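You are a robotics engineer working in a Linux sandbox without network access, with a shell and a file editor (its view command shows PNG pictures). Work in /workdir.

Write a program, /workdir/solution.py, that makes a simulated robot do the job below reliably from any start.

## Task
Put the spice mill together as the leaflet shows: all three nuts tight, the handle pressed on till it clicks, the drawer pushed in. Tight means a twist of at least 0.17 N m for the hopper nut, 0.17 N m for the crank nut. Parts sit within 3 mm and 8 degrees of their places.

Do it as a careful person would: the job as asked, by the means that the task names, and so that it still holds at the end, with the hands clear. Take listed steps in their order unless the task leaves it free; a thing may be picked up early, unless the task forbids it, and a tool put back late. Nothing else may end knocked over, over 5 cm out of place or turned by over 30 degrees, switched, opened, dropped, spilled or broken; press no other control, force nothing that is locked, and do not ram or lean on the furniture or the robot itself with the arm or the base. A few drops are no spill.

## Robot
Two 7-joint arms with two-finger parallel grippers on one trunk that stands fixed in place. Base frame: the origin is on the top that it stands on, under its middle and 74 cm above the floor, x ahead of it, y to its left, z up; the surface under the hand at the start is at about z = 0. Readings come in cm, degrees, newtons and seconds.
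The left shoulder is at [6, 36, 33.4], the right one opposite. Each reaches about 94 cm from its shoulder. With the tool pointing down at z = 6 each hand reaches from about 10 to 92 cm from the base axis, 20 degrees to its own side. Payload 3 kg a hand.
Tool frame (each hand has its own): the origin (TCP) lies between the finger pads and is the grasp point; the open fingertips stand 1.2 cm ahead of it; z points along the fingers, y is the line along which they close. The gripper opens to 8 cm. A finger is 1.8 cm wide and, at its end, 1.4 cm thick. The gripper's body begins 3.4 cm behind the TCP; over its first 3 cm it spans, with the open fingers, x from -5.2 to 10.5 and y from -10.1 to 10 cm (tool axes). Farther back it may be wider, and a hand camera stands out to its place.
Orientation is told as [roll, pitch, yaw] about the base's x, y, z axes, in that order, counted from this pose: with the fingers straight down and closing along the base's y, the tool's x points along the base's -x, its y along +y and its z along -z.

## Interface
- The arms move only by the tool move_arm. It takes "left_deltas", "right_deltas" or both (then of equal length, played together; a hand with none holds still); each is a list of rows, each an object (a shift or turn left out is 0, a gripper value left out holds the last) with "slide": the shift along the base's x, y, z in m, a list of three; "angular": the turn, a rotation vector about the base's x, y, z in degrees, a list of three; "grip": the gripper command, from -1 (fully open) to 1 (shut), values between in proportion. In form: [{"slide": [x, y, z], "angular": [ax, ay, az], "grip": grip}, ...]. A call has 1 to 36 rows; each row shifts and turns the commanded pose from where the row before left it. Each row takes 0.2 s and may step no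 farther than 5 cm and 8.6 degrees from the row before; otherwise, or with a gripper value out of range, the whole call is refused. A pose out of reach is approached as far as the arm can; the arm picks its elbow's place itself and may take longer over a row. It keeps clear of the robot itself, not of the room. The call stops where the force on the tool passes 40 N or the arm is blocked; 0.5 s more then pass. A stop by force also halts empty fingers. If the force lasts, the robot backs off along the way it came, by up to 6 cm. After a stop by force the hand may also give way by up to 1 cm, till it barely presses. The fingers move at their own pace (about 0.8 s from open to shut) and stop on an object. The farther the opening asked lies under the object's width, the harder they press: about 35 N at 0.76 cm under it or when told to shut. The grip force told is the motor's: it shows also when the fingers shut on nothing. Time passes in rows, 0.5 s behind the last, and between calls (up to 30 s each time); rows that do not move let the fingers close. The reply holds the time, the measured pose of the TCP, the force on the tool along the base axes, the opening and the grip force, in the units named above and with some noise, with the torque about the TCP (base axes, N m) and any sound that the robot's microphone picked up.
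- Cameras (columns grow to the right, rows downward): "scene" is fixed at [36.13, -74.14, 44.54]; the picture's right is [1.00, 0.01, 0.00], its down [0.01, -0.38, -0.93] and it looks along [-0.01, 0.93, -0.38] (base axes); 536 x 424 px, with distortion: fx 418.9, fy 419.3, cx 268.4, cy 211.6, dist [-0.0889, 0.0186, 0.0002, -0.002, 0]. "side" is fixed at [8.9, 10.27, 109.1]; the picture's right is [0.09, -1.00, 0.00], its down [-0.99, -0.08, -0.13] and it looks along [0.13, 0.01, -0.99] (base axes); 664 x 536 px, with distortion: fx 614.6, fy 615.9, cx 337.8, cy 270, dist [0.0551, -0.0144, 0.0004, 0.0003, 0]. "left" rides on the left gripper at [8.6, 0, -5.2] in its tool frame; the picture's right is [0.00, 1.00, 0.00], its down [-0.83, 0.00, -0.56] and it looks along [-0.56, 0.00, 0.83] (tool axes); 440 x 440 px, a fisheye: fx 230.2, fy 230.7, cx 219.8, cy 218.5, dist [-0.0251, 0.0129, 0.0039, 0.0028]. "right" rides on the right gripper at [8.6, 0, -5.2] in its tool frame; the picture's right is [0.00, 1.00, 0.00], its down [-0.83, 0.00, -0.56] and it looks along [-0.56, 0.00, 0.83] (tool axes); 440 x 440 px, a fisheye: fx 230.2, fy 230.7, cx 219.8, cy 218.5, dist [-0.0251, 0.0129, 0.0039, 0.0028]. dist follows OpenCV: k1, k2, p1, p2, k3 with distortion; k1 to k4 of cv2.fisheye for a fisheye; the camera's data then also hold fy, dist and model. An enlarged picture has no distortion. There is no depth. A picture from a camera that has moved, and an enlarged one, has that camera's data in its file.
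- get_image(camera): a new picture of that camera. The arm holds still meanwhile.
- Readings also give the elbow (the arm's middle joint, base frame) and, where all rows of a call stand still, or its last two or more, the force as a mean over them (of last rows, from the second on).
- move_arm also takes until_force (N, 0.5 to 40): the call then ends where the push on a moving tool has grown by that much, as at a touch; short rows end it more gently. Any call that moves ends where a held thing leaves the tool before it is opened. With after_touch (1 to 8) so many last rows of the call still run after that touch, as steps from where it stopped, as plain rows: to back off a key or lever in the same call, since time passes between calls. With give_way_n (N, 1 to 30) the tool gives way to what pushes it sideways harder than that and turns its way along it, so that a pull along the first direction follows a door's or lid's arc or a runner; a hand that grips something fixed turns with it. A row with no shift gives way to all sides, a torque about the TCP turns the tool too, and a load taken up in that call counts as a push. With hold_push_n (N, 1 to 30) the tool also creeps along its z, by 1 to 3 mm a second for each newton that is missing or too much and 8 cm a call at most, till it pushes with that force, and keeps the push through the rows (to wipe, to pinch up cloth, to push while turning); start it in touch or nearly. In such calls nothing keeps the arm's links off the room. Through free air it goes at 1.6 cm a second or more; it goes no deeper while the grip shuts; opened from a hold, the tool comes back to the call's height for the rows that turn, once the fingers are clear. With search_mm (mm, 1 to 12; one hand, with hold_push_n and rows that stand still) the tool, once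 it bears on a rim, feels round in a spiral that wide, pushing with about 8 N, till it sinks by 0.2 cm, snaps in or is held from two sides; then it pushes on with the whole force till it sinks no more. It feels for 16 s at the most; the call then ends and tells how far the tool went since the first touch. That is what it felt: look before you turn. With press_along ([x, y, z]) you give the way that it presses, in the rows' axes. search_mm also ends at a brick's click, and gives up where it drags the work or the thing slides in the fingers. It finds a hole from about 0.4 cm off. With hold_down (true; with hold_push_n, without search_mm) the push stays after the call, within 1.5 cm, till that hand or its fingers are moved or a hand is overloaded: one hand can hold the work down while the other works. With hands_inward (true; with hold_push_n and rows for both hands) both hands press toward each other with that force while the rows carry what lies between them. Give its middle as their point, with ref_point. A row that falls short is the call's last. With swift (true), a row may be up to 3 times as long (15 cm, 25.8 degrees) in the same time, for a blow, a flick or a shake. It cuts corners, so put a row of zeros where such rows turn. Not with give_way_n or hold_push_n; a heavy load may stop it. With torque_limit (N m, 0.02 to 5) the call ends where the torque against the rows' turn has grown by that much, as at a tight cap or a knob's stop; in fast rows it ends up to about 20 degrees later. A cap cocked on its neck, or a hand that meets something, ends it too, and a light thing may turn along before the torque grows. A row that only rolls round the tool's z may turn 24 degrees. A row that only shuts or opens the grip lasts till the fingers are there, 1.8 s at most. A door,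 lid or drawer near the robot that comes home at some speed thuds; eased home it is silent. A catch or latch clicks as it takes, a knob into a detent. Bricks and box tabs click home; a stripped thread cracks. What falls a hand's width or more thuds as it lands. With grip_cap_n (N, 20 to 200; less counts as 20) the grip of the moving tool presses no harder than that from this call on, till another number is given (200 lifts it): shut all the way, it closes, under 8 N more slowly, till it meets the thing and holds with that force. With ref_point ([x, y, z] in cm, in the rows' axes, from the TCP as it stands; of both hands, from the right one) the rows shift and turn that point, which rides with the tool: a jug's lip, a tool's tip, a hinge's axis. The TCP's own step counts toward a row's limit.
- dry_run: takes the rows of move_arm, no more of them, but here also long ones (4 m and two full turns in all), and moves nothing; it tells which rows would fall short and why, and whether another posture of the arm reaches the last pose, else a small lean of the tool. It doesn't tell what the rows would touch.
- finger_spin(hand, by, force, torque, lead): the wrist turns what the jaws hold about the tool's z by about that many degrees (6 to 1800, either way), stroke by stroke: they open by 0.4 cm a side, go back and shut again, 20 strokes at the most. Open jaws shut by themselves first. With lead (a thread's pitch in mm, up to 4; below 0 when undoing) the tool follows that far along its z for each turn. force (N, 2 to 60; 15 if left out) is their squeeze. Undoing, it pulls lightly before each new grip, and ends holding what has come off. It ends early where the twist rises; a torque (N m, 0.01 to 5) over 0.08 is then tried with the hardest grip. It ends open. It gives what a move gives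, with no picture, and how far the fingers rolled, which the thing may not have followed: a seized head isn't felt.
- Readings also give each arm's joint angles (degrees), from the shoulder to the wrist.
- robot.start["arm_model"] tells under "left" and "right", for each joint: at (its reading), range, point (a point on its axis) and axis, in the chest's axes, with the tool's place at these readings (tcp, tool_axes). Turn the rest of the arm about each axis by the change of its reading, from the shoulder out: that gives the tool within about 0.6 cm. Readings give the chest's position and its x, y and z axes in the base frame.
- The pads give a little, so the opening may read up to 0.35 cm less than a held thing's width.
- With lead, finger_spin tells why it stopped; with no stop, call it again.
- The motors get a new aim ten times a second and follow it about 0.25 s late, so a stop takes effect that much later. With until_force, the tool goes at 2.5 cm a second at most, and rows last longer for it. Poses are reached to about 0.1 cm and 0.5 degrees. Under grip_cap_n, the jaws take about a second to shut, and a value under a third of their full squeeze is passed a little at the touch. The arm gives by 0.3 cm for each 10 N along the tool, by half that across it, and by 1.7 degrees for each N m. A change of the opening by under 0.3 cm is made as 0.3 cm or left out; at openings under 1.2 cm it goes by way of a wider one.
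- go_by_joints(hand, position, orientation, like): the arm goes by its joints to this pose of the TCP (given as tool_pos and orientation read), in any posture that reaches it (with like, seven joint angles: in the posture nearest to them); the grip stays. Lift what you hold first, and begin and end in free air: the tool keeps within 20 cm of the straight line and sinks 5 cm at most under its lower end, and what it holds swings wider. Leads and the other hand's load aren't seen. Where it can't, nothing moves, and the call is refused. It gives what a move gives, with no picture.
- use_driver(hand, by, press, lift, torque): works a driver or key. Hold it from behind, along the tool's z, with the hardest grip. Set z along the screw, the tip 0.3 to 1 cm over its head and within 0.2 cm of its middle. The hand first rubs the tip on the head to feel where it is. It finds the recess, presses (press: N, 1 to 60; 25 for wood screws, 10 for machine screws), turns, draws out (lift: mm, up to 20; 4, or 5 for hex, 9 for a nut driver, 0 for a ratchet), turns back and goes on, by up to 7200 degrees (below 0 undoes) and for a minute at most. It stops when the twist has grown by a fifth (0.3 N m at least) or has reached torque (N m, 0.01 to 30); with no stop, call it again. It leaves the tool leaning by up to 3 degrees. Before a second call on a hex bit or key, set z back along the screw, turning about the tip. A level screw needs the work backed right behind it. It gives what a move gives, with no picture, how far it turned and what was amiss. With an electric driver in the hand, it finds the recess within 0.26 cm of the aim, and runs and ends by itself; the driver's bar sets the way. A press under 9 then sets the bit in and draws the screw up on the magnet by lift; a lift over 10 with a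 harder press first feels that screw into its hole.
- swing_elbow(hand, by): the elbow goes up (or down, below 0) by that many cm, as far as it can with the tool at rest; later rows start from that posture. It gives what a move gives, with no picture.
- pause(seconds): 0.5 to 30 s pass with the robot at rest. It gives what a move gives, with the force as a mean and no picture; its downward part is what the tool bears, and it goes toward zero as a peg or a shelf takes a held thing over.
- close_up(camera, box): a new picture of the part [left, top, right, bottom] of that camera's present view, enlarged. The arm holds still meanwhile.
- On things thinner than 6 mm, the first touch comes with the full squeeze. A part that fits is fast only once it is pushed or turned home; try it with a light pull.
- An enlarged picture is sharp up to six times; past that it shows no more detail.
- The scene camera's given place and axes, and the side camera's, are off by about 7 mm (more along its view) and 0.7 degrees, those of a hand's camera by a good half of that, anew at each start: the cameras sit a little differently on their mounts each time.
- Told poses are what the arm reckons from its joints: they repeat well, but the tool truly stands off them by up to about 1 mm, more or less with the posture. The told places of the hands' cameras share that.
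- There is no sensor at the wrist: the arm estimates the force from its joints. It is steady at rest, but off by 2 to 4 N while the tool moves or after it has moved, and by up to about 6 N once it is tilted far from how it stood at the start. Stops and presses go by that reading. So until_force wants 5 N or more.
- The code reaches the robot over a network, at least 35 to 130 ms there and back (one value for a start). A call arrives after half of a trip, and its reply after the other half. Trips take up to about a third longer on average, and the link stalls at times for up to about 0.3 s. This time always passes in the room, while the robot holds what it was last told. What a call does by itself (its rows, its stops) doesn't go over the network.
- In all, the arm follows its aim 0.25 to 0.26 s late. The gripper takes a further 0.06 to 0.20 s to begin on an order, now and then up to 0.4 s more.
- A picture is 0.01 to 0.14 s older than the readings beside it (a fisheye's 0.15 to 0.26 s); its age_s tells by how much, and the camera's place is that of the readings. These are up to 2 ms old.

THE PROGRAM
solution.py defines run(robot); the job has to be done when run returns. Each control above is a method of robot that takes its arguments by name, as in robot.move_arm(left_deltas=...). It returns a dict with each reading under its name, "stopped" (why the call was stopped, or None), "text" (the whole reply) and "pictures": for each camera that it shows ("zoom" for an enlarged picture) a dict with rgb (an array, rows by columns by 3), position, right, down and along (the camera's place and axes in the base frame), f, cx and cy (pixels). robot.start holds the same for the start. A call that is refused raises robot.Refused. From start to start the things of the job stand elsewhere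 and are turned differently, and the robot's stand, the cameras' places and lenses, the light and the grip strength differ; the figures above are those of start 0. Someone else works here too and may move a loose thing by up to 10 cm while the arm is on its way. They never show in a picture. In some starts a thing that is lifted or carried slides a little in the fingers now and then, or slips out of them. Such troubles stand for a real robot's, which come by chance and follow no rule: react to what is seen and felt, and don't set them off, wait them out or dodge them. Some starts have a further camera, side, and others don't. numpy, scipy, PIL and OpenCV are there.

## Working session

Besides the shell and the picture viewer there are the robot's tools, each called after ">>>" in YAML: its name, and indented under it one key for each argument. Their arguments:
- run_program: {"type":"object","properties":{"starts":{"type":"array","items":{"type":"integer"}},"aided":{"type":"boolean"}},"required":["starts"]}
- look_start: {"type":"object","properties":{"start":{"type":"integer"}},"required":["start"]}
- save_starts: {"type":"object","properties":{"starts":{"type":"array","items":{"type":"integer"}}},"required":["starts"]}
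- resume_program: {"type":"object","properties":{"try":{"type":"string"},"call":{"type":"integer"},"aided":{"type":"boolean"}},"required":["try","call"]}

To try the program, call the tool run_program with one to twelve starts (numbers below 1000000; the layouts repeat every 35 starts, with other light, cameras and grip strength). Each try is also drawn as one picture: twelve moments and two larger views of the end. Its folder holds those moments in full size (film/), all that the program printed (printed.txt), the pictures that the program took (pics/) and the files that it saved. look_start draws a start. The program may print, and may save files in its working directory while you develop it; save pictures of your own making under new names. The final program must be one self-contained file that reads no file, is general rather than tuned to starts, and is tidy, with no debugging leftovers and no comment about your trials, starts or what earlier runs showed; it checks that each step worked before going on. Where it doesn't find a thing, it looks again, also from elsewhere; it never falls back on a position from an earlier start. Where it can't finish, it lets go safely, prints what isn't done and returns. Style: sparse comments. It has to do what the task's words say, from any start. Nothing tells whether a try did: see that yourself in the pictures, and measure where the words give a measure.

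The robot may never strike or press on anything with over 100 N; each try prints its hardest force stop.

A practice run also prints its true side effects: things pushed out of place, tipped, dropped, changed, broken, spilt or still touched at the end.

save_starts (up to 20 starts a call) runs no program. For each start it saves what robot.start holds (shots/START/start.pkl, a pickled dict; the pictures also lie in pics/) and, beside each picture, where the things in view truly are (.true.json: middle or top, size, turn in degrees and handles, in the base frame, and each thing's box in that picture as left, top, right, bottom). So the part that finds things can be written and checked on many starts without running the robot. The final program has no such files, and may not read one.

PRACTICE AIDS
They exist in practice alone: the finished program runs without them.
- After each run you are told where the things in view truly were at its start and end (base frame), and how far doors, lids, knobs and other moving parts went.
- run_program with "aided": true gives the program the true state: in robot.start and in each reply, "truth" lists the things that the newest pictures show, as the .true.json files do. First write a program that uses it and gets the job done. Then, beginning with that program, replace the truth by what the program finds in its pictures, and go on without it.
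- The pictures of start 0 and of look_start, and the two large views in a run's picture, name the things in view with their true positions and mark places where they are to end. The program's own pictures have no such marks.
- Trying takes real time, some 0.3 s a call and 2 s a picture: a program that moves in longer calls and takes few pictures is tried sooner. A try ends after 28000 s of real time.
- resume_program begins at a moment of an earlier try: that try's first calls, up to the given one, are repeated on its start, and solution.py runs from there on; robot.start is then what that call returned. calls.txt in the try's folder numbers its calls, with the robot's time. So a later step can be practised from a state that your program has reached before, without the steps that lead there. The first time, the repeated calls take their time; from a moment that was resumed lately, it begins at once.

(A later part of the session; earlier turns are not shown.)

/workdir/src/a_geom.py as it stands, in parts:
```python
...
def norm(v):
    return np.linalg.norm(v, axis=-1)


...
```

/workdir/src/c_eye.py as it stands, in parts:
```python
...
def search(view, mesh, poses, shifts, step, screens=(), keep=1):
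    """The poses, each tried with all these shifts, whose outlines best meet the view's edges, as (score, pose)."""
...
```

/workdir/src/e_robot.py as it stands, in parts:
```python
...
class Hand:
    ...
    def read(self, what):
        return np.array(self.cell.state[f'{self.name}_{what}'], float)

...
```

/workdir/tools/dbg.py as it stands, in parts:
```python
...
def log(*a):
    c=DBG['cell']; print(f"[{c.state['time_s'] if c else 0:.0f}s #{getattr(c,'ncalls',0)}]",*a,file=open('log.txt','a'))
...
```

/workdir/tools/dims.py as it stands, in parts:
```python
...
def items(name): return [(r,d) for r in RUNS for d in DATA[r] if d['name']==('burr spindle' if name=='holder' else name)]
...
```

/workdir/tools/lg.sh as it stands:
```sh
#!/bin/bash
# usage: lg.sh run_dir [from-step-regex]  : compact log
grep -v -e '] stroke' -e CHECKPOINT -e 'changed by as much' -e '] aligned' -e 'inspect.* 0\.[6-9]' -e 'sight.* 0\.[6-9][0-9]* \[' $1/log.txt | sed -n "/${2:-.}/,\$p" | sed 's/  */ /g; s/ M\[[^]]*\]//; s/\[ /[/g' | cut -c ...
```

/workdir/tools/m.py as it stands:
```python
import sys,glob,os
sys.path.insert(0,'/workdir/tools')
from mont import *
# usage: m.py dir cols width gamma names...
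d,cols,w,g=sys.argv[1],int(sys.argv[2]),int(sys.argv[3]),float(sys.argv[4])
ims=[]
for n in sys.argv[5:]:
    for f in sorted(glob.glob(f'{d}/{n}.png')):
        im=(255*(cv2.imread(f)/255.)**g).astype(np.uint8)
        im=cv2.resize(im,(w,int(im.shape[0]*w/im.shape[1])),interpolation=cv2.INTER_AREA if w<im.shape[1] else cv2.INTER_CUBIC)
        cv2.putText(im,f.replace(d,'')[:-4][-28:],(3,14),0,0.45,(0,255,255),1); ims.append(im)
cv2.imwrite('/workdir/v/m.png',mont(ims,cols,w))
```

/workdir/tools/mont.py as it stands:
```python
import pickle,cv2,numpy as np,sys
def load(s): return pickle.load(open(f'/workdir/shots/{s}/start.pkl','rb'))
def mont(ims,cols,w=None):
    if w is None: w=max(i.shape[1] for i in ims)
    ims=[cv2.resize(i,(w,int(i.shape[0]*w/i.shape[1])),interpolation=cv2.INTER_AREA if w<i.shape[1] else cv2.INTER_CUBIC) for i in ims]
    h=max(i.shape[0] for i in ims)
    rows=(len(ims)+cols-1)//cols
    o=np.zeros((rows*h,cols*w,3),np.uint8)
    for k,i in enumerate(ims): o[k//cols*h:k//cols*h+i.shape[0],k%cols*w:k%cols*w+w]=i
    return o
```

```bash
cd /workdir && tools/lg.sh runs/041_start16 'STEP crank nut' | grep -v -e showing -e twists -e 'found case' | head -14; echo ======; tools/lg.sh runs/041_start20 'STEP crank along' | grep -v -e showing -e twists -e 'found case' | head -60
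```

```text
[899s #677] STEP crank nut tight
[899s #677] shift crank nut right 5.05 [17.16 -36.13 1.58] ypr[-20.1 60. 0. ] [22. 4. 0.] ypr[30. 0. 0.]
[915s #686] FAILED the fingers met something at the crank nut
[928s #700] found crank nut 0.63 0.71 True [1. 0.84 1. ] RIGHT off 0.1 turned 0 [17. -36.]
[928s #700] shift crank nut right 5.46 [17.14 -36.14 1.58] ypr[-21.3 60. 0. ] [22. 4. 0.] ypr[30. 0. 0.]
[942s #706] FAILED the fingers met something at the crank nut
[954s #718] found crank nut 0.62 0.73 True [1. 0.85 1. ] RIGHT off 0.1 turned 0 [17. -36.]
[954s #718] shift crank nut right 5.85 [17.19 -36.11 1.58] ypr[-19.2 60. 0. ] [22. 4. 0.] ypr[30. 0. 0.]
[968s #724] FAILED the fingers met something at the crank nut
[978s #736] found crank nut 0.68 0.74 True [1. 0.85 1. ] RIGHT off 0.1 turned 0 [17. -36.]
[978s #736] shift crank nut right 6.25 [17.16 -36.1 1.58] ypr[-18.7 60. 0. ] [22. 4. 0.] ypr[30. 0. 0.]
[992s #742] FAILED the fingers met something at the crank nut
[1002s #754] found crank nut 0.67 0.7 True [1. 0.84 1. ] RIGHT off 0.1 turned 0 [17. -36.]
[1002s #754] shift crank nut right 6.65 [17.18 -36.1 1.58] ypr[-17.6 60. 0. ] [22. 4. 0.] ypr[30. 0. 0.]
======
[937s #723] STEP crank along the case
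[944s #730] crank 0.62 [-0.06 0.05 -0.06] ypr[96.9 -0.7 0.4]
[944s #731] TRUE burr spindle rel [-0.01 0.14 10.8 ] yaw 91 tilt 1 [5.4, 16.2]
[944s #731] TRUE mill crank rel [-0.46 3.72 15.5 ] yaw 98 tilt 1 [14.2, 16.7]
[944s #731] TRUE crank nut rel [-0.01 0.14 16.1 ] yaw 176 tilt 1 [15.1, 17.1]
[956s #737] crank 0.83 [0.04 0.01 -0.01] ypr[0. -0.3 1.8]
[956s #738] TRUE burr spindle rel [0. 0. 10.8] yaw -6 tilt 1 [5.4, 16.2]
[956s #738] TRUE mill crank rel [3.69 0.1 15.5 ] yaw 1 tilt 1 [14.2, 16.7]
[956s #738] TRUE crank nut rel [0.06 0.08 16.1 ] yaw 79 tilt 1 [15.1, 17.1]
[958s #739] STEP handle pressed on
[958s #739] shift handle right 3.65 [23.08 -28.35 1.69] ypr[-6.1 44. 0. ] [38.48 -31.12 1.51] ypr[150. 86. -180.]
[980s #753] gripped pos[23.15, -28.23, 1.68] o[0.4, 44.0, -6.3] F[0.8, 0.4, -1.3] w2.46 g38.7
[988s #761] put pos[40.78, -32.41, 2.14] o[0.0, 44.3, -29.9] F[-0.7, -0.9, -0.1] w2.46 g39.0
[991s #763] fit plan handle right 3.07 2.6 [-0.35 -0. 2.3 ] ypr[180. 90. 0.]
[1004s #775] gripped pos[41.0, -31.86, 1.65] o[0.0, -4.0, 151.0] F[-0.5, 0.2, -1.2] w2.46 g38.9
[1013s #782] sight crank 0.38 [39.09 -8.78 14.34] ypr[-139.7 0. 0. ] moved [-0.67 -0.09 0.04] ypr[1.6 0. 0. ]
[1013s #784] FAILED the handle has shifted in the fingers
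[1038s #809] lowered [0.05 0.01 0.3 ] pos[33.39, -14.46, 19.69] o[173.8, 87.0, 112.7] F[-2.3, 0.3, 1.9] w2.38 g38.9
[1055s #810] move_arm says ['the right tool went since the first touch: [0.03, 0.27, -0.05]']
[1055s #810] felt [0.06 0.27 0.24] pos[33.4, -14.2, 19.63] o[178.5, 86.7, 116.6] F[-5.3, -0.7, 7.5] w2.38 g38.9
[1063s #811] move_arm says ['the right tool went since the first touch: [0.1, 0.22, -1.61]', 'stopped in row 5 (right hand): it sank and bears again, or is held from two sides; the commanded
[1063s #811] felt [0.14 0.5 -1.36] pos[33.48, -13.97, 18.03] o[114.6, 86.7, 52.8] F[-1.1, 0.5, 1.6] w2.38 g38.2
[1066s #812] pressed 15 pos[33.47, -13.98, 18.0] o[120.0, 86.5, 58.2] F[-2.5, -1.3, 15.7] w2.38 g38.8
[1069s #813] pressed 21 pos[33.46, -14.04, 17.54] o[116.9, 86.4, 55.2] F[-2.8, -1.5, 8.4] w2.38 g39.2
[1072s #814] pressed 28 pos[33.54, -13.83, 13.82] o[83.6, 87.4, 21.7] F[-4.8, 1.6, 26.5] w2.38 g38.5
[1072s #814] FAILED the handle does not click
[1082s #821] REFUSED right it found no way there; nothing moved [-12.2 5.2 24. 150.9 97.4 1.2 35.3] [-33.1 24.1 73.7 164.7 110.1 -25.2 47. ] [-16.1 -43.8 -4.3 144.7 -3. 79. -18.9]
[1088s #829] move_arm says ['stopped in row 6 (right hand): the force on the tool passed its limit at 40 N (the readings are from after the stop); the commanded pose is now the measured one'
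[1088s #829] put pos[26.78, -26.42, 4.73] o[0.0, -12.7, -119.7] F[2.5, -4.5, 0.4] w2.38 g38.7
[1090s #830] MOVED crank handle 6.6 [27.8, -21.7, 1.3] -18.0 94 [[36.0, 48.0, 42.0], [27.0, -27.0, 5.0]]
[1110s #848] found handle 0.54 0.67 True [1. 0.94 1. ] FALSE off 8.3 turned 107 [26. -19.]
[1110s #848] shift handle left 4.29 [25.46 -21.26 1.69] ypr[-112.9 14. 0. ] [24.48 -27.12 1.51] ypr[150. 86. -180.]
[1128s #859] gripped pos[25.65, -21.2, 1.66] o[0.1, 14.1, -112.3] F[1.5, -0.5, -0.3] w2.46 g39.3
[1136s #866] put pos[26.35, -28.26, 1.99] o[0.3, 14.2, -30.1] F[0.9, -0.8, 1.5] w2.46 g39.2
[1139s #868] fit plan handle left 3.18 2.6 [-0.33 0. 2.42] ypr[180. 70. 0.]
[1150s #876] gripped pos[26.43, -28.34, 1.64] o[0.2, -23.9, 150.3] F[0.2, 1.7, 2.0] w2.46 g39.0
[1159s #883] sight crank 0.3 [38.83 -8.69 14.13] ypr[-137.7 0. 0. ] moved [-0.49 -0.26 -0.02] ypr[3.7 0. 0. ]
[1159s #883] FAILED the crank is not where it was
[1175s #899] sight crank 0.31 [38.61 -8.96 14.14] ypr[-137.9 0. 0. ] moved [-0.18 -0.3 -0.01] ypr[3.8 0. 0. ]
[1175s #899] FAILED the crank is not where it was
[1188s #909] put pos[22.5, 2.27, 3.11] o[1.9, 67.7, 32.1] F[-1.2, -0.7, 3.1] w2.46 g39.0
[1200s #922] found handle 0.41 0.6 True [1. 0.96 1. ] FALSE off 30.4 turned 94 [22. 2.]
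[1200s #922] fit plan handle right 0.67 2.6 [0. -0. 2.65] ypr[60. 0. 0.]
[1210s #930] gripped pos[22.14, 1.86, 2.65] o[-0.1, -0.1, 59.2] F[0.4, 0.0, 0.4] w2.46 g38.5
[1214s #936] sight crank 0.21 [39.69 -10.28 14.2 ] ypr[-153.5 0. 0. ] moved [-0.21 1.4 0.05] ypr[-11.8 0. 0. ]
[1214s #936] FAILED the crank is not where it was
[1232s #952] sight crank 0.25 [39.29 -9.56 14.16] ypr[-147.4 0. 0. ] moved [-0.32 0.73 0.01] ypr[-6. 0. 0.]
[1232s #952] FAILED the crank is not where it was
[1242s #961] put pos[22.05, 1.63, 2.81] o[0.0, -0.2, 89.9] F[1.1, 0.2, 0.2] w2.46 g39.1
[1251s #972] found handle 0.46 0.63 True [1. 0.95 1. ] FALSE off 30.2 turned 94 [22. 2.]
[1251s #972] fit plan handle right 0.67 2.6 [0.09 0.08 2.63] ypr[40. 20. 0.]
[1261s #980] gripped pos[22.14, 1.89, 2.64] o[-0.3, 20.2, 38.9] F[0.1, 0.8, -0.6] w2.5 g38.6
[1266s #987] sight crank 0.11 [38.64 -9. 14.16] ypr[-132.4 0. 0. ] moved [-0.17 -0.22 0.01] ypr[9.4 0. 0. ]
[1266s #987] FAILED the crank is not where it was
[1276s #994] put pos[22.05, 2.03, 2.83] o[-0.3, 20.3, 40.5] F[0.2, 0.4, 0.4] w2.5 g39.2
```

```bash
cd /workdir && ls runs/041_start20 | grep -n 'sight_crank.png' | tail -12; ls runs/041_start20 | grep png | sed -n '/d1[0-9][0-9]/p' | tr '\n' ' ' | cut -c1-2500; grep -n 'sight crank' runs/041_start{20,29,13,0}/log.txt | cut -c1-150
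```

```text
162:d075_sight_crank.png
168:d078_sight_crank.png
218:d103_sight_crank.png
226:d107_sight_crank.png
230:d109_sight_crank.png
256:d122_sight_crank.png
262:d125_sight_crank.png
278:d133_sight_crank.png
284:d136_sight_crank.png
300:d144_sight_crank.png
d100_held_handle.png d101_sight_handle.png d102_held_handle.png d103_sight_crank.png d104_held_handle.png d105_wide.png d106_far_case.png d107_sight_crank.png d108_held_handle.png d109_sight_crank.png d110_held_handle.png d111_held_handle.png d112_wide.png d113_far_case.png d114_wide.png d115_wide.png d116_far_handle.png d117_sight_handle.png d118_held_handle.png d119_held_handle.png d120_sight_handle.png d121_held_handle.png d122_sight_crank.png d123_wide.png d124_far_case.png d125_sight_crank.png d126_held_handle.png d127_wide.png d128_far_case.png d129_wide.png d130_far_handle.png d131_sight_handle.png d132_held_handle.png d133_sight_crank.png d134_wide.png d135_far_case.png d136_sight_crank.png d137_held_handle.png d138_wide.png d139_far_case.png d140_wide.png d141_far_handle.png d142_sight_handle.png d143_held_handle.png d144_sight_crank.png d145_held_handle.png 
runs/041_start20/log.txt:196:[625s #483] sight crank 0.73 [ 18.06 -34.52  -0.  ] ypr[-13.4   0.    0. ] moved [0.27 0.11 0.  ] ypr[0.3 0.  0. ]
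runs/041_start20/log.txt:202:[653s #508] sight crank 0.82 [ 38.58 -35.91   0.  ] ypr[29.4  0.   0. ] moved [-0.32  0.05  0.  ] ypr[-0.6  0.   0. ]
runs/041_start20/log.txt:218:[689s #542] sight crank nut 0.78 [ 31.32 -33.07  -0.  ] ypr[-0.8  0.   0. ] moved [ 0.12 -0.01 -0.  ] ypr[0. 0. 0.]
runs/041_start20/log.txt:293:[1013s #782] sight crank 0.38 [39.09 -8.78 14.34] ypr[-139.7    0.     0. ] moved [-0.67 -0.09  0.04] ypr[1.6 0.  0. ]
runs/041_start20/log.txt:298:[1033s #802] sight crank 0.7 [38.46 -9.29 14.25] ypr[-140.    0.    0.] moved [ 0.17 -0.03  0.1 ] ypr[1.2 0.  0. ]
runs/041_start20/log.txt:301:[1034s #805] sight crank 0.67 [38.69 -9.44 14.3 ] ypr[-140.9    0.     0. ] moved [-0.07  0.26  0.05] ypr[-0.9  0.   0. ]
runs/041_start20/log.txt:332:[1159s #883] sight crank 0.3 [38.83 -8.69 14.13] ypr[-137.7    0.     0. ] moved [-0.49 -0.26 -0.02] ypr[3.7 0.  0. ]
runs/041_start20/log.txt:336:[1175s #899] sight crank 0.31 [38.61 -8.96 14.14] ypr[-137.9    0.     0. ] moved [-0.18 -0.3  -0.01] ypr[3.8 0.  0. ]
runs/041_start20/log.txt:348:[1214s #936] sight crank 0.21 [ 39.69 -10.28  14.2 ] ypr[-153.5    0.     0. ] moved [-0.21  1.4   0.05] ypr[-11.8   0.  
runs/041_start20/log.txt:352:[1232s #952] sight crank 0.25 [39.29 -9.56 14.16] ypr[-147.4    0.     0. ] moved [-0.32  0.73  0.01] ypr[-6.  0.  0.]
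runs/041_start20/log.txt:363:[1266s #987] sight crank 0.11 [38.64 -9.   14.16] ypr[-132.4    0.     0. ] moved [-0.17 -0.22  0.01] ypr[9.4 0.  0. ]
runs/041_start29/log.txt:267:[822s #617] sight crank 0.72 [ 25.12 -15.96  -0.  ] ypr[-61.9   0.    0. ] moved [-0.07 -0.04  0.  ] ypr[0.4 0.  0. ]
runs/041_start29/log.txt:284:[866s #656] sight crank nut 0.7 [ 15.24 -23.86  -0.  ] ypr[1.1 0.  0. ] moved [-0.05 -0.2  -0.  ] ypr[0. 0. 0.]
runs/041_start29/log.txt:290:[890s #677] sight crank nut 0.8 [ 34.16 -15.97   0.  ] ypr[0. 0. 0.] moved [0.16 0.03 0.  ] ypr[0. 0. 0.]
runs/041_start29/log.txt:364:[1195s #898] sight crank 0.7 [32.99  6.1  14.27] ypr[-122.    0.    0.] moved [ 0.06 -0.03 -0.03] ypr[0.4 0.  0. ]
runs/041_start29/log.txt:367:[1199s #905] sight crank 0.63 [32.97  6.1  14.24] ypr[-121.9    0.     0. ] moved [ 0.01 -0.02 -0.03] ypr[0.1 0.  0. ]
runs/041_start13/log.txt:201:[671s #496] sight crank 0.81 [43.28  0.07  0.  ] ypr[16.5  0.   0. ] moved [ 0.07 -0.28 -0.  ] ypr[0. 0. 0.]
runs/041_start13/log.txt:208:[694s #516] sight crank 0.28 [40.72  0.7   8.92] ypr[13.5 -3.3 -2.2] moved [-0.44  0.56 -0.64] ypr[ 0.9 -2.7 -1.6]
runs/041_start13/log.txt:213:[731s #536] sight crank 0.83 [41.37  0.23 -0.  ] ypr[14.  0.  0.] moved [-0.04 -0.29 -0.  ] ypr[0.6 0.  0. ]
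runs/041_start13/log.txt:229:[761s #565] sight crank nut 0.8 [17.74 -4.75 -0.  ] ypr[2.1 0.  0. ] moved [ 0.08 -0.08  0.  ] ypr[0. 0. 0.]
runs/041_start13/log.txt:298:[1084s #786] sight crank 0.72 [27.88  7.66 14.2 ] ypr[91.5  0.   0. ] moved [ 0.12  0.2  -0.05] ypr[-0.3  0.   0. ]
runs/041_start13/log.txt:301:[1089s #793] sight crank 0.72 [27.83  7.65 14.2 ] ypr[91.3  0.   0. ] moved [-0.01  0.04 -0.  ] ypr[-0.2  0.   0. ]
runs/041_start0/log.txt:217:[684s #519] sight crank 0.72 [ 46.91 -17.03   0.  ] ypr[-105.1    0.     0. ] moved [0.27 0.18 0.  ] ypr[0.8 0.  0. ]
runs/041_start0/log.txt:236:[736s #555] sight crank nut 0.71 [  8.81 -17.14  -0.  ] ypr[-2.4  0.   0. ] moved [-0.04 -0.05  0.  ] ypr[0. 0. 0.]
runs/041_start0/log.txt:315:[1044s #792] sight crank 0.76 [34.52 10.7  14.3 ] ypr[-89.5   0.    0. ] moved [-0.02  0.36  0.15] ypr[-1.5  0.   0. ]
runs/041_start0/log.txt:318:[1046s #797] sight crank 0.65 [34.47 10.61 14.4 ] ypr[-89.4   0.    0. ] moved [ 0.09 -0.05  0.11] ypr[0.1 0.  0. ]
```

```bash
cd /workdir && python3 tools/m.py runs/041_start20 4 380 1 d103_sight_crank d104_held_handle d107_sight_crank d109_sight_crank d110_held_handle d111_held_handle d122_sight_crank d133_sight_crank
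```

```text
(no output)
```

View /workdir/v/m.png

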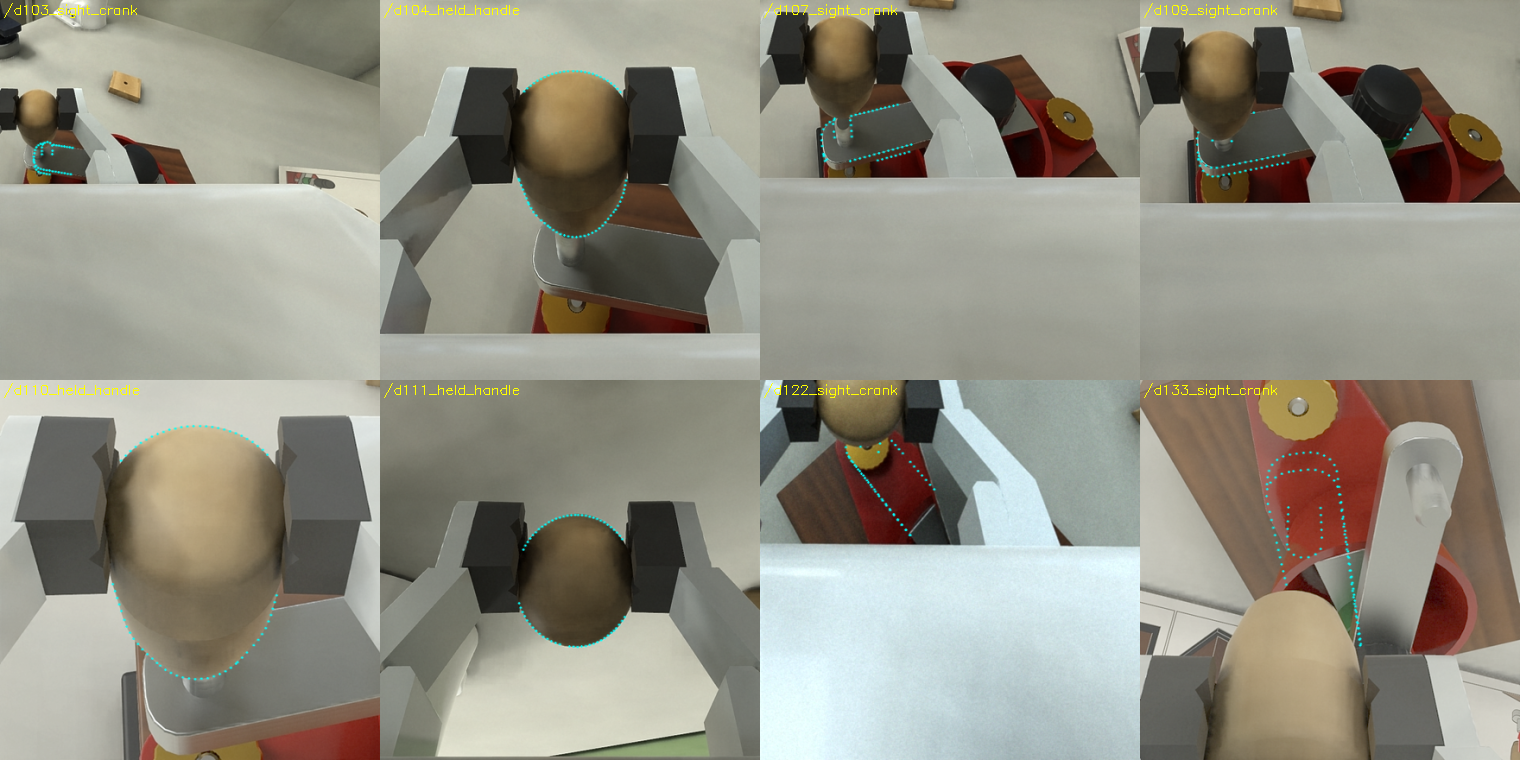

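```bash
cd /workdir && for s in 20 29 13 0; do echo == $s; sed -n '/STEP handle/,/STEP crank still/p' runs/041_start$s/log.txt | grep -v -e showing -e 'found case' -e CHECK | sed 's/  */ /g; s/\[ /[/g' | cut -c1-170 | sed -n '/fit plan/,$p' | head -$([ $s = 20 ] && echo 19 || echo 22) | grep -v -e 'sight crank' -e aligned; done
```

```text
== 20
[991s #763] fit plan handle right 3.07 2.6 [-0.35 -0. 2.3 ] ypr[180. 90. 0.]
[996s #767] sight handle 0.77 [39.01 -30.69 1.51] ypr[150.7 86. 180. ] moved [-0.02 0.64 0.24] ypr[-0.1 0. -0.7]
[1004s #775] gripped pos[41.0, -31.86, 1.65] o[0.0, -4.0, 151.0] F[-0.5, 0.2, -1.2] M[0.0, 0.04, -0.02] w2.46 g38.9
[1006s #777] inspect handle 0.77 change [-0.32 0.07 0.23] ypr[2.3 0.7 0. ] err 0.3 tilt 94/93
[1013s #784] inspect handle 0.69 change [-0.6 -0.12 -0.01] ypr[-4.4 -3.5 0.3] err 0.2 tilt 4/3
[1013s #784] FAILED the handle has shifted in the fingers
[1033s #803] inspect handle 0.74 change [-0.09 0.07 -0.01] ypr[2.3 -0.1 -0.1] err 0.2 tilt 2/2
[1034s #806] inspect handle 0.76 change [-0.02 -0.01 -0. ] ypr[0. 0. 0.] err 0.2 tilt 0/0
[1038s #809] move_arm says ["stopped in row 7 (right hand): the force on the tool changed by as much as was asked; the commanded pose now lies on the row's line, as far a
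[1038s #809] lowered [0.05 0.01 0.3 ] pos[33.39, -14.46, 19.69] o[173.8, 87.0, 112.7] F[-2.3, 0.3, 1.9] M[-0.23, -0.16, 0.0] w2.38 g38.9
[1055s #810] move_arm says ['the right tool went since the first touch: [0.03, 0.27, -0.05]']
[1055s #810] felt [0.06 0.27 0.24] pos[33.4, -14.2, 19.63] o[178.5, 86.7, 116.6] F[-5.3, -0.7, 7.5] M[-0.03, 0.04, -0.11] w2.38 g38.9
[1063s #811] move_arm says ['the right tool went since the first touch: [0.1, 0.22, -1.61]', 'stopped in row 5 (right hand): it sank and bears again, or is held from two 
[1063s #811] felt [0.14 0.5 -1.36] pos[33.48, -13.97, 18.03] o[114.6, 86.7, 52.8] F[-1.1, 0.5, 1.6] M[-0.14, -0.03, 0.15] w2.38 g38.2
[1066s #812] pressed 15 pos[33.47, -13.98, 18.0] o[120.0, 86.5, 58.2] F[-2.5, -1.3, 15.7] M[-0.05, 0.06, 0.15] w2.38 g38.8
== 29
[1175s #880] fit plan handle right 2.68 2.6 [-0.35 0. 2.3 ] ypr[180. 90. 0.]
[1183s #887] sight handle 0.69 [51.66 -8.32 1.51] ypr[69.7 86. -180. ] moved [0.01 -0.02 -0.08] ypr[0. 0. -0.3]
[1188s #891] gripped pos[50.85, -10.48, 1.61] o[0.0, -4.0, 69.9] F[0.2, 1.7, 1.2] M[-0.22, 0.03, 0.04] w2.46 g40.2
[1190s #893] inspect handle 0.74 change [-0.22 0.06 0.2 ] ypr[0. 0. 0.] err 0.2 tilt 94/94
[1195s #899] inspect handle 0.67 change [-0.04 -0. 0.08] ypr[0. 0. 0.] err 0.3 tilt 2/0
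[1199s #906] inspect handle 0.65 change [-0. -0.02 -0.05] ypr[-0.9 0.2 0. ] err 0.2 tilt 1/1
[1203s #909] lowered [0.03 0.08 -0.08] pos[29.54, -0.31, 18.51] o[-75.0, 89.2, -117.2] F[-0.6, 5.1, 1.4] M[-0.05, -0.14, 0.43] w2.46 g40.2
[1206s #910] pressed 15 pos[29.57, -0.34, 17.51] o[-97.0, 89.4, -139.1] F[-1.2, 4.3, 17.1] M[-0.05, -0.18, 0.25] w2.46 g39.8
[1209s #911] move_arm says ['heard: snap']
[1209s #911] pressed 21 pos[29.56, -0.3, 17.41] o[-108.4, 89.6, -150.4] F[-1.4, 4.4, 20.4] M[0.11, -0.14, 0.32] w2.46 g40.4
[1212s #914] offset handle 0.73 [0.1 -0.11 -0.22] ypr[0. -0.3 -0.6]
[1212s #915] TRUE mill crank rel [3.76 0.16 15.5 ] yaw 0 tilt 1 [14.2, 16.7]
[1212s #915] TRUE crank handle rel [7.39 0.12 16.8 ] yaw 73 tilt 1 [15.0, 18.6]
[1214s #916] STEP crank still along the case
== 13
[1062s #767] fit plan handle left 2.52 2.6 [-0.35 0. 2.3 ] ypr[180. 90. 0.]
[1068s #772] sight handle 0.71 [17.84 -12.43 1.51] ypr[-160.4 86. -180. ] moved [-0. -0.09 0.05] ypr[0. 0. -0.1]
[1075s #778] gripped pos[19.99, -11.72, 1.67] o[0.1, -3.8, -160.3] F[-0.5, -1.5, 2.4] M[0.08, -0.01, 0.12] w2.49 g29.6
[1077s #780] inspect handle 0.77 change [-0.41 0.08 0.32] ypr[0. 0. 0.] err 0.4 tilt 94/94
[1084s #787] inspect handle 0.73 change [0.08 -0.12 -0.02] ypr[0. 0. 0.] err 0.3 tilt 1/0
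[1089s #794] inspect handle 0.73 change [-0. 0.03 0.01] ypr[0. 0. 0.] err 0.3 tilt 1/0
[1093s #796] lowered [-0.04 -0.02 -0.1 ] pos[28.17, 15.16, 18.46] o[-178.3, 89.7, -147.2] F[-0.9, -1.3, -1.7] M[-0.01, -0.18, 0.28] w2.49 g30.0
[1096s #797] move_arm says ['heard: snap']
[1096s #797] pressed 15 pos[28.27, 15.11, 17.44] o[-167.6, 89.4, -136.5] F[-0.9, 0.1, 13.5] M[0.0, -0.18, 0.23] w2.49 g29.7
[1099s #800] offset handle 0.73 [0.08 0.09 -0.09] ypr[-0.1 0. -0.1]
[1099s #801] TRUE mill crank rel [3.7 -0.03 15.5 ] yaw -1 tilt 1 [14.2, 16.7]
[1099s #801] TRUE crank handle rel [7.3 -0.05 16.8 ] yaw -62 tilt 1 [15.0, 18.6]
[1101s #802] STEP crank still along the case
== 0
[1011s #758] fit plan handle left 2.41 2.6 [-0.35 -0. 2.3 ] ypr[180. 90. 0.]
[1017s #763] sight handle 0.38 [25.38 -18.84 1.51] ypr[-25.3 86. -180. ] moved [-0.02 -0.01 0.29] ypr[0.1 0. 1.1]
[1017s #763] FAILED the handle is not where it was
[1027s #775] found handle 0.66 0.57 True [1. 0.96 1. ] RIGHT off 0.3 turned 1 [26. -19.]
[1027s #775] fit plan handle left 2.81 2.6 [-0.35 -0. 2.3 ] ypr[180. 90. 0.]
[1031s #779] sight handle 0.51 [25.55 -18.98 1.51] ypr[-24.3 86. 180. ] moved [0. -0.06 -0.01] ypr[0. 0. 0.]
[1036s #784] gripped pos[23.48, -18.01, 1.71] o[0.3, -3.9, -24.0] F[-0.4, 0.9, 1.4] M[-0.01, 0.03, -0.03] w2.46 g35.1
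[1038s #786] inspect handle 0.77 change [-0.4 0.11 0.29] ypr[0. 0. 0.] err 0.3 tilt 94/94
[1044s #793] inspect handle 0.78 change [0.09 -0.05 0.08] ypr[0. 0. 0.] err 0.4 tilt 1/0
[1046s #798] inspect handle 0.79 change [-0.03 0.01 0.02] ypr[0. 0. 0.] err 0.4 tilt 1/0
[1053s #804] lowered [0.05 0.08 -0.26] pos[34.51, 2.74, 18.53] o[130.9, 89.4, 41.2] F[2.5, 2.1, -0.8] M[0.18, -0.28, 0.13] w2.46 g34.6
[1056s #805] move_arm says ['heard: snap']
[1056s #805] pressed 15 pos[34.59, 2.78, 17.41] o[112.9, 89.4, 23.3] F[0.4, 3.6, 13.6] M[0.12, -0.56, 0.13] w2.46 g35.4
[1059s #808] offset handle 0.87 [0.15 0.21 -0.22] ypr[-0.9 -1.1 -0.3]
[1059s #809] TRUE mill crank rel [3.8 -0.13 15.4 ] yaw -2 tilt 1 [14.2, 16.7]
[1059s #809] TRUE crank handle rel [7.4 -0.26 16.8 ] yaw -14 tilt 1 [15.0, 18.5]
[1060s #810] STEP crank still along the case
```

```bash
cd /workdir && python3 - <<'E'
import glob,re,collections,numpy as np
D=collections.defaultdict(list)
for f in sorted(glob.glob('runs/04[01]_*/log.txt')):
    L=open(f).read().splitlines()
    for i,l in enumerate(L):
        if '] gripped' in l and i+1<len(L) and '] inspect' in L[i+1]:
            m=re.search(r'inspect (.*?) (\d\.\d+) change \[(.*?)\] ypr\[(.*?)\]',L[i+1])
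            v=np.array(m[3].split(),float); a=np.array(m[4].split(),float)
            if np.abs(a).max()<1 and float(m[2])>.5: D[m[1]].append(v)
for k,v in D.items():
    v=np.array(v); print(k,len(v),np.median(v,0).round(2),(1.48*np.median(abs(v-np.median(v,0)),0)).round(2))
import json
T=json.load(open('truth_all.json'))
print([t for t in T['0'] if 'handle' in t['name']])
E
ls runs/041_start0/*handle.png runs/041_start13/*handle.png | tr '\n' ' '
```

```text
hopper nut 25 [-0.12  0.04  0.15] [0.03 0.06 0.03]
hopper 11 [-0.13  0.02  0.17] [0.04 0.03 0.06]
collar 8 [-0.01  0.01  0.08] [0.04 0.04 0.03]
crank 10 [-0.11  0.02  0.12] [0.02 0.07 0.03]
crank nut 8 [-0.18  0.04  0.16] [0.05 0.03 0.03]
spindle 8 [-0.12 -0.02  0.16] [0.07 0.04 0.04]
burr ring 9 [-0.15  0.01  0.18] [0.03 0.04 0.04]
handle 7 [-0.25  0.    0.29] [0.13 0.07 0.06]
drawer 7 [-0.16  0.04  0.1 ] [0.09 0.06 0.04]
[{'name': 'crank handle', 'centre': [24.1, -18.5, 1.3], 'size': [2.6, 2.6, 3.5], 'yaw': 155.0, 'tilt': 94, 'foot_top_z': [-0.1, 2.7]}]
runs/041_start0/d014_far_handle.png runs/041_start0/d102_sight_handle.png runs/041_start0/d106_far_handle.png runs/041_start0/d107_sight_handle.png runs/041_start0/d108_held_handle.png runs/041_start0/d110_held_handle.png runs/041_start0/d112_held_handle.png runs/041_start0/d113_seat_handle.png runs/041_start13/d014_far_handle.png runs/041_start13/d107_sight_handle.png runs/041_start13/d108_held_handle.png runs/041_start13/d110_held_handle.png runs/041_start13/d112_held_handle.png runs/041_start13/d113_seat_handle.png 
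```

```bash
cd /workdir && python3 - <<'E'
import glob,re,collections,numpy as np
D={}
for f in sorted(glob.glob('runs/0[34]*/log.txt')):
    for l in open(f):
        m=re.search(r'calibrated (\w+) \[(.*?)\]',l)
        if m: D[f.split('start')[1].split('/')[0],m[1]]=np.array(m[2].split(),float)
v=np.array(list(D.values())); print(len(v),v.mean(0).round(2),v.std(0).round(2))
E
python3 tools/m.py runs/041_start0 4 380 1 d107_sight_handle d108_held_handle d112_held_handle d113_seat_handle; cp v/m.png v/m1.png; grep -h offset runs/041*/log.txt | sed 's/.*offset//; s/ypr.*//; s/\[//; s/\]//' | awk '{n=$1; if ($2 !~ /^[0-9]/) n=n $2; z[n]=z[n] " " $NF} END{for(k in z) print k, z[k]}'
```

```text
18 [-0.01 -0.04  0.05  0.03  0.   -0.04  0.01 -0.08 -0.01] [0.2  0.21 0.53 0.24 0.26 0.29 0.21 0.12 0.35]
spindle  -0.14 -0.1 -0.03 -0.14 -0.12 -0.14 0.04
hoppernut  0.55 -0.13 0.44 -0.16 0.36 -0.08 0.51 -0.06 0.56 -0.02 0.39 -0.1 0.5 -0.08 0.48 -0.08 0.41 -0.12 0.55 -0.07 0.48 -0.08 0.49 -0.04 0.34 -0.1
hopper  0.26 -0.21 -0.15 -0.11 -0.24 -0.14 -0.25
burrring  -0.17 -0.25 -0.25 -0.26 -0.22 -0.3 -0.35
drawer  -0. -0.01
cranknut  0.42 -0.31 0.51 -0.14 0.52 -0.13 0.48 -0.14
handle  -0.22 -0.09 -0.22
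collar  0.08 0.04 0.02 0.08 -0.03 0.04
```

View /workdir/v/m.png

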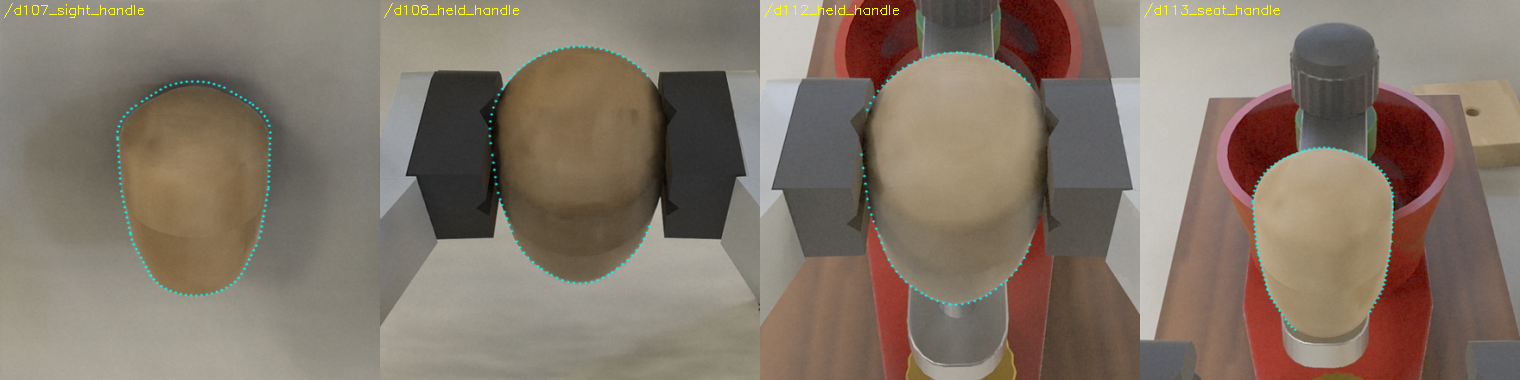

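```bash
cd /workdir && python3 - <<'E'
import glob,re,collections,numpy as np
from scipy.spatial.transform import Rotation as R
D=collections.defaultdict(list); zs=[]
for f in sorted(glob.glob('runs/04[01]_*/log.txt'))+sorted(glob.glob('runs/03[2789]_*/log.txt')):
    step=''; L=open(f).read().splitlines()
    for i,l in enumerate(L):
        if 'STEP' in l: step=l.split('STEP ')[1].replace('first ','').replace('second ','')[:11]
        m=re.search(r'sight case \S+ \[(.*?)\]',l)
        if m and f>'runs/041': zs.append(float(m[1].split()[2]))
        m=re.search(r'\] (lowered|felt) \[(.*?)\] pos.*? o\[(.*?)\] F\[(.*?)\]',l)
        if m:
            v=np.array(m[2].split(),float); o=np.array(m[3].split(','),float)
            M=R.from_euler('xyz',o,degrees=True).as_matrix()@np.diag([-1,1,-1])
            cam=M@(8.6,0,-5.2); a=cam[:2]/np.linalg.norm(cam[:2]); b=np.array([-a[1],a[0]])
            D[step,m[1]].append(f'{v[:2]@a:.2f},{v[:2]@b:.2f},{v[2]:.2f}' if m[1]=='felt' else f'{v[2]:.2f}')
for k,v in sorted(D.items()): print(k,' '.join(v))
print(np.mean(zs),np.std(zs))
E
```

```text
('burr ring i', 'felt') -0.06,-0.05,-0.35 0.09,0.00,-0.40 0.06,-0.04,-0.42
('burr ring i', 'lowered') 0.26 -0.13 0.35 0.50 0.48 -0.12 -0.08 -0.17 -0.12 0.40 -0.04 -0.10
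('collar on t', 'lowered') 0.02 0.03 -0.04 0.04 0.03 0.04 0.00 0.01 0.14 0.09
('crank nut t', 'felt') -0.23,0.02,-0.16 -0.15,0.05,-0.15
('crank nut t', 'lowered') 0.35 0.34 0.35 0.07 -0.12 0.35 -0.04 -0.12
('crank on th', 'felt') 0.11,-0.00,-0.02 0.03,0.01,-0.03 0.31,0.01,-0.03
('crank on th', 'lowered') -0.04 0.59 0.59 -0.06 -0.08 -0.12 -0.03 0.08 1.91
('handle pres', 'felt') -0.21,0.18,0.24 -0.40,0.33,-1.36
('handle pres', 'lowered') -0.26 -0.10 0.30 -0.08 -0.13 -0.05
('hopper nut ', 'felt') -0.09,-0.04,-0.16 -0.03,-0.01,-0.10 -0.06,-0.01,-0.06 -0.00,0.19,-0.17 -0.02,-0.12,-0.11 -0.22,-0.17,-0.14
('hopper nut ', 'lowered') -0.07 0.05 -0.07 0.02 -0.02 -0.11 0.54 0.01 0.59 0.60 -0.05 -0.02 -0.10 0.49 -0.02 -0.04 0.52 0.01 0.14 0.64 -0.00
('hopper on t', 'felt') 0.27,0.56,0.99 -0.11,0.91,0.38 -0.15,0.26,-0.23 0.15,0.20,-0.11 0.74,0.25,1.18 0.89,0.40,0.96
('hopper on t', 'lowered') -0.16 -0.12 1.68 1.72 -0.16 1.84 -0.13 -0.15 1.90 -0.01 -0.20 0.07 -0.14
('spindle in ', 'felt') -0.11,-0.09,-0.40
('spindle in ', 'lowered') -0.12 -0.09 -0.20 -0.13 -0.13 -0.12 0.43 -0.03 -0.15 -0.15 -0.03 -0.13
-0.0666875 0.029041390182806333
```

```bash
cd /workdir && sed -n '/STEP crank nut/,$p' runs/041_start16/log.txt | head -6 | cut -c1-250; sed -n 684,688p runs/041_start16/calls.txt | cut -c1-260; echo; sed -n '/STEP drawer/,$p' runs/041_start0/log.txt | grep -v -e 'found case' -e 'changed by as' | sed 's/  */ /g; s/\[ /[/g; s/ M\[[^]]*\]//' | cut -c1-170 | head -44
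```

```text
[899s #677] STEP crank nut tight
[899s #677] shift crank nut right 5.05 [ 17.16 -36.13   1.58] ypr[-20.1  60.    0. ] [22.  4.  0.] ypr[30.  0.  0.]
[912s #684] sight crank nut 0.64 [ 16.77 -36.19  -0.  ] ypr[-0.1  0.   0. ] moved [-0.11 -0.16 -0.  ] ypr[0. 0. 0.]
[915s #686] move_arm says ["stopped in row 5 (right hand): the force on the tool changed by as much as was asked; the commanded pose now lies on the row's line, as far along as the tool got"]
[915s #686] FAILED the fingers met something at the crank nut
[924s #696] found case 0.71 0.72 True [1.   0.43 1.  ] FALSE off 9.6 turned 1 [ 27. -18.]
684 912.3 s close_up
685 913.4 s move_arm
686 915.1 s move_arm
687 916.1 s move_arm
688 916.9 s move_arm

[1076s #825] STEP drawer pushed in
[1076s #825] fit plan drawer right 2.23 0.32 [4. 2.3 2.65] ypr[90. 0. 0.]
[1082s #830] sight drawer 0.63 [37.14 -8.5 -0. ] ypr[-89.2 0. 0. ] moved [0.16 0.02 -0. ] ypr[-0.1 0. 0. ]
[1088s #836] gripped pos[39.49, -12.46, 2.65] o[0.2, -0.1, 0.5] F[-0.5, 0.8, 0.9] w0.36 g34.7
[1090s #838] inspect drawer 0.57 change [-0.1 0.06 0.07] ypr[0. 0. 0.] err 0.1 tilt 0/0
[1098s #842] showing 0.022
[1100s #845] sight case 0.62 [34.19 10.78 -0.05] ypr[-87.8 0. 0. ] moved [-0.11 0.03 0.15] ypr[0.2 0. 0. ]
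[1103s #848] inspect drawer 0.63 change [-0.09 -0.04 -0.02] ypr[0. 0. 0.] err 0.2 tilt 0/0
[1105s #850] showing 0.018
[1105s #851] inspect drawer 0.62 change [0.03 0.03 0.04] ypr[0.5 -0.7 -0.1] err 0.1 tilt 0/1
[1108s #855] aligned pos[20.8, 6.19, 3.8] o[0.2, 0.3, 2.5] F[0.1, -0.5, -0.1] w0.36 g35.0
[1110s #856] slid [-4.23 -0.26 -0.04] pos[21.77, 6.14, 3.79] o[0.0, 0.3, 3.1] F[-2.4, -1.8, -1.2] w0.36 g35.4
[1110s #856] FAILED the drawer does not go in
[1130s #872] REFUSED right it found no way there; nothing moved [37.4 -5.3 29.9 152.6 -19.8 14.1 44.5] [50.4 9.8 33.1 149.9 -21. 0.5 62.3] [-16. -43.6 -4.3 144.6 -3.1 79.
[1136s #878] showing 0.024
[1140s #881] sight case 0.59 [34.22 11.22 -0.05] ypr[-88. 0. 0.] moved [-0.55 0.08 0.15] ypr[-0.1 0. 0. ]
[1144s #884] inspect drawer 0.65 change [-0.02 -0.02 -0. ] ypr[0. 0. 0.] err 0.1 tilt 1/0
[1148s #889] showing 0.024
[1148s #890] inspect drawer 0.65 change [0.01 0.02 -0.03] ypr[0. 0. 0.] err 0.1 tilt 1/0
[1149s #891] aligned pos[20.84, 6.65, 3.83] o[0.1, 0.7, 2.3] F[0.5, 0.9, -2.8] w0.36 g35.2
[1150s #892] slid [-4.39 -0.18 0.02] pos[21.61, 6.66, 3.82] o[-0.1, 0.2, 2.4] F[0.7, 0.3, -1.8] w0.36 g35.2
[1150s #892] FAILED the drawer does not go in
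[1160s #901] inspect drawer 0.67 change [-0.17 -0.06 0.01] ypr[0. 0. 0.] err 0.3 tilt 1/0
[1164s #903] put pos[30.19, -15.09, 2.7] o[0.4, 0.3, 120.5] F[0.8, 0.0, 0.0] w0.36 g34.7
[1178s #918] found drawer 0.69 0.68 True [1. 0.93 1. ] FALSE off 16.2 turned 120 [28. -19.]
[1178s #918] shift drawer left 2.44 [30.02 -14.78 2.65] ypr[-59.3 0. 0. ] [38.84 -31.64 0. ] ypr[60. 0. 0.]
[1195s #926] sight drawer 0.62 [27.79 -18.69 -0. ] ypr[30.6 0. 0. ] moved [0.08 0.08 0. ] ypr[-0.1 0. 0. ]
[1202s #932] gripped pos[30.04, -14.68, 2.64] o[0.0, -0.1, -59.5] F[-0.1, 0.7, -0.3] w0.36 g34.9
[1203s #934] inspect drawer 0.64 change [-0.38 0.08 0.16] ypr[-0.3 0.7 0.1] err 0.2 tilt 0/1
[1205s #937] inspect drawer 0.58 change [0.01 0. -0.13] ypr[-0.2 -0.7 -0.4] err 0.1 tilt 1/1
[1210s #939] put pos[38.52, -26.87, 2.63] o[-0.2, 0.0, -30.3] F[0.1, 0.1, -1.0] w0.36 g35.0
[1212s #941] fit plan drawer right 1.9 1.74 [0. -2.45 2.27] ypr[90. 0. 0.]
[1224s #949] sight drawer 0.44 [38.96 -31.57 0. ] ypr[58.8 0. 0. ] moved [0.12 -0.08 0. ] ypr[-1.2 0. 0. ]
[1229s #953] gripped pos[41.06, -32.87, 2.25] o[0.1, 0.1, 148.5] F[0.9, 1.2, 0.8] w1.65 g34.9
[1230s #955] inspect drawer 0.58 change [-0.4 -0.06 0.08] ypr[-1. 1.1 0.2] err 0.4 tilt 0/1
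[1230s #955] REFUSED right it found no way there; nothing moved [-12.6 5.4 15.4 163.9 -8.5 11. -137.3] [12.1 -14.8 29.1 154.6 -14.5 -10.2 -54. ] [-16.1 -43.7 -4.1 144.7 -
[1237s #959] REFUSED right it found no way there; nothing moved [17.7 -14.1 30.5 154.7 16. -10.3 -79.2] [57.5 19.4 22.8 140.7 -37.7 12.6 71.6] [-16.2 -43.7 -4.2 144.7 -3.
[1243s #963] move_arm says ["right hand out of reach, approached as far as the arm can: row 3 (row 3: the arm would meet the robot's body; short by 1.7 cm and 3.0 degrees
[1243s #963] FAILED the right hand did not get there: out of reach
[1267s #981] showing 0.008
[1270s #984] sight case 0.53 [33.95 11.09 -0.04] ypr[-87. 0. 0.] moved [-0.41 -0.18 0.16] ypr[0.9 0. 0. ]
[1273s #987] inspect drawer 0.6 change [0.04 0.11 0. ] ypr[-1. 2.1 -0.3] err 0.3 tilt 1/2
[1275s #989] showing 0.0
[1275s #990] inspect drawer 0.64 change [0.01 -0.03 -0.02] ypr[0. 0. 0.] err 0.2 tilt 1/0
```

```bash
cd /workdir && ls runs/041_start0 | grep png | sed -n '/d11[5-9]\|d12[0-9]/p' | tr '\n' ' '; grep -n -e 'sight case' runs/041_start0/log.txt | tail -12 | cut -c1-130 | sed 's/  */ /g'; for s in 29 13; do sed -n '/STEP drawer/,$p' runs/041_start$s/log.txt | grep -v -e 'found case' -e 'changed by as' | sed 's/  */ /g; s/\[ /[/g; s/ M\[[^]]*\]//' | cut -c1-170 | grep -e 'fit plan' -e slid -e closed -e 'sight case' -e TRUE -e offset; done
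```

```text
d115_crank.png d116_sight_drawer.png d117_held_drawer.png d118_sight_case.png d119_held_drawer.png d120_held_drawer.png d121_wide.png d122_far_case.png d123_sight_case.png d124_held_drawer.png d125_held_drawer.png d126_held_drawer.png d127_wide.png d128_far_case.png d129_wide.png 221:[695s #531] sight case 0.65 [34.13 10.86 -0.09] ypr[-87.7 0. 0. ] moved [-0.2 0.03 -0.05] ypr[0.1 0. 0. ]
224:[699s #537] sight case 0.69 [34.17 10.7 -0.08] ypr[-87.7 0. 0. ] moved [0.17 0.03 0.01] ypr[0.1 0. 0. ]
240:[746s #565] sight case 0.65 [34.25 10.66 -0.04] ypr[-87.9 0. 0. ] moved [0.04 0.08 0.03] ypr[-0.2 0. 0. ]
243:[751s #572] sight case 0.63 [34.24 10.67 -0.08] ypr[-87.9 0. 0. ] moved [-0. -0.01 -0.04] ypr[0. 0. 0.]
254:[784s #596] sight case 0.71 [34.2 10.63 -0.03] ypr[-87.8 0. 0. ] moved [ 0.04 -0.04 0.05] ypr[0.1 0. 0. ]
290:[992s #740] sight case 0.62 [34.2 10.67 0. ] ypr[-87.9 0. 0. ] moved [-0.05 0. 0.04] ypr[-0.1 0. 0. ]
344:[1100s #845] sight case 0.62 [34.19 10.78 -0.05] ypr[-87.8 0. 0. ] moved [-0.11 0.03 0.15] ypr[0.2 0. 0. ]
355:[1140s #881] sight case 0.59 [34.22 11.22 -0.05] ypr[-88. 0. 0.] moved [-0.55 0.08 0.15] ypr[-0.1 0. 0. ]
384:[1270s #984] sight case 0.53 [33.95 11.09 -0.04] ypr[-87. 0. 0.] moved [-0.41 -0.18 0.16] ypr[0.9 0. 0. ]
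404:[1352s #1056] sight case 0.54 [33.93 11.03 -0.04] ypr[-88.5 0. 0. ] moved [-0.38 -0.2 0.16] ypr[-0.6 0. 0. ]
414:[1388s #1089] sight case 0.59 [33.93 10.9 -0.05] ypr[-87.1 0. 0. ] moved [-0.22 -0.2 0.15] ypr[0.8 0. 0. ]
433:[1462s #1149] sight case 0.62 [34.34 11.04 -0.04] ypr[-87.9 0. 0. ] moved [-0.37 0.2 0.16] ypr[0. 0. 0.]
[1223s #925] fit plan drawer right 2.33 1.74 [-0. -2.45 2.27] ypr[90. 0. 0.]
[1248s #947] sight case 0.69 [33.04 6.31 -0.06] ypr[-121.7 0. 0. ] moved [-0.14 -0.1 -0.01] ypr[0.1 0. 0. ]
[1260s #957] slid [0. 0.04 0.01] pos[21.9, 13.17, 3.39] o[0.4, -5.7, -31.3] F[0.2, 1.6, -0.5] w1.64 g39.9
[1263s #960] TRUE mill drawer rel [-0.05 -7.49 2.9 ] yaw 0 tilt 2 [0.7, 5.1]
[1282s #968] closed 0.08710773749066784 pos[24.78, 11.21, 3.4] o[-33.6, 25.3, 132.6] F[-1.7, 1.8, 1.7] w0.0 g27.9 [0.26 -9.69 3.37] ypr[-106.1 25.7 -33.7]
[1286s #972] sight case 0.71 [33.11 6.31 -0.08] ypr[-122. 0. 0.] moved [-0.04 0.06 -0.02] ypr[-0.3 0. 0. ]
[1286s #973] offset drawer 0.61 [0.02 0.12 -0.01] ypr[0.6 -0.1 0.9]
[1286s #974] TRUE mill drawer rel [-0.02 -2.11 2.9 ] yaw 0 tilt 0 [1.0, 4.9]
[1108s #809] fit plan drawer right 0.55 0.32 [4. 2.21 2.64] ypr[90. -15. 0.]
[1132s #830] sight case 0.64 [28.16 7.52 -0.11] ypr[92.5 0. 0. ] moved [-0.04 -0.07 -0.02] ypr[-0.4 0. 0. ]
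[1145s #840] slid [-0. -0.06 0.02] pos[36.47, 11.87, 3.75] o[0.1, -15.0, -177.5] F[0.7, -0.5, -0.5] w0.36 g29.8
[1148s #843] TRUE mill drawer rel [-0.06 -7.4 2.9 ] yaw 1 tilt 2 [0.7, 5.1]
[1168s #852] closed 0.09911067273114091 pos[37.75, 7.6, 3.37] o[33.3, 25.4, 18.3] F[0.8, -0.6, 0.9] w0.0 g23.0 [-0.26 -9.69 3.37] ypr[-73.9 25.7 33.7]
[1172s #856] sight case 0.61 [28.07 7.54 -0.05] ypr[93.3 0. 0. ] moved [0.02 0.09 0.06] ypr[0.8 0. 0. ]
[1172s #857] offset drawer 0.67 [-0.07 0.13 -0. ] ypr[-0.9 -0.4 -0.9]
[1172s #858] TRUE mill drawer rel [-0.07 -2.1 2.9 ] yaw 0 tilt 0 [1.0, 4.9]
```

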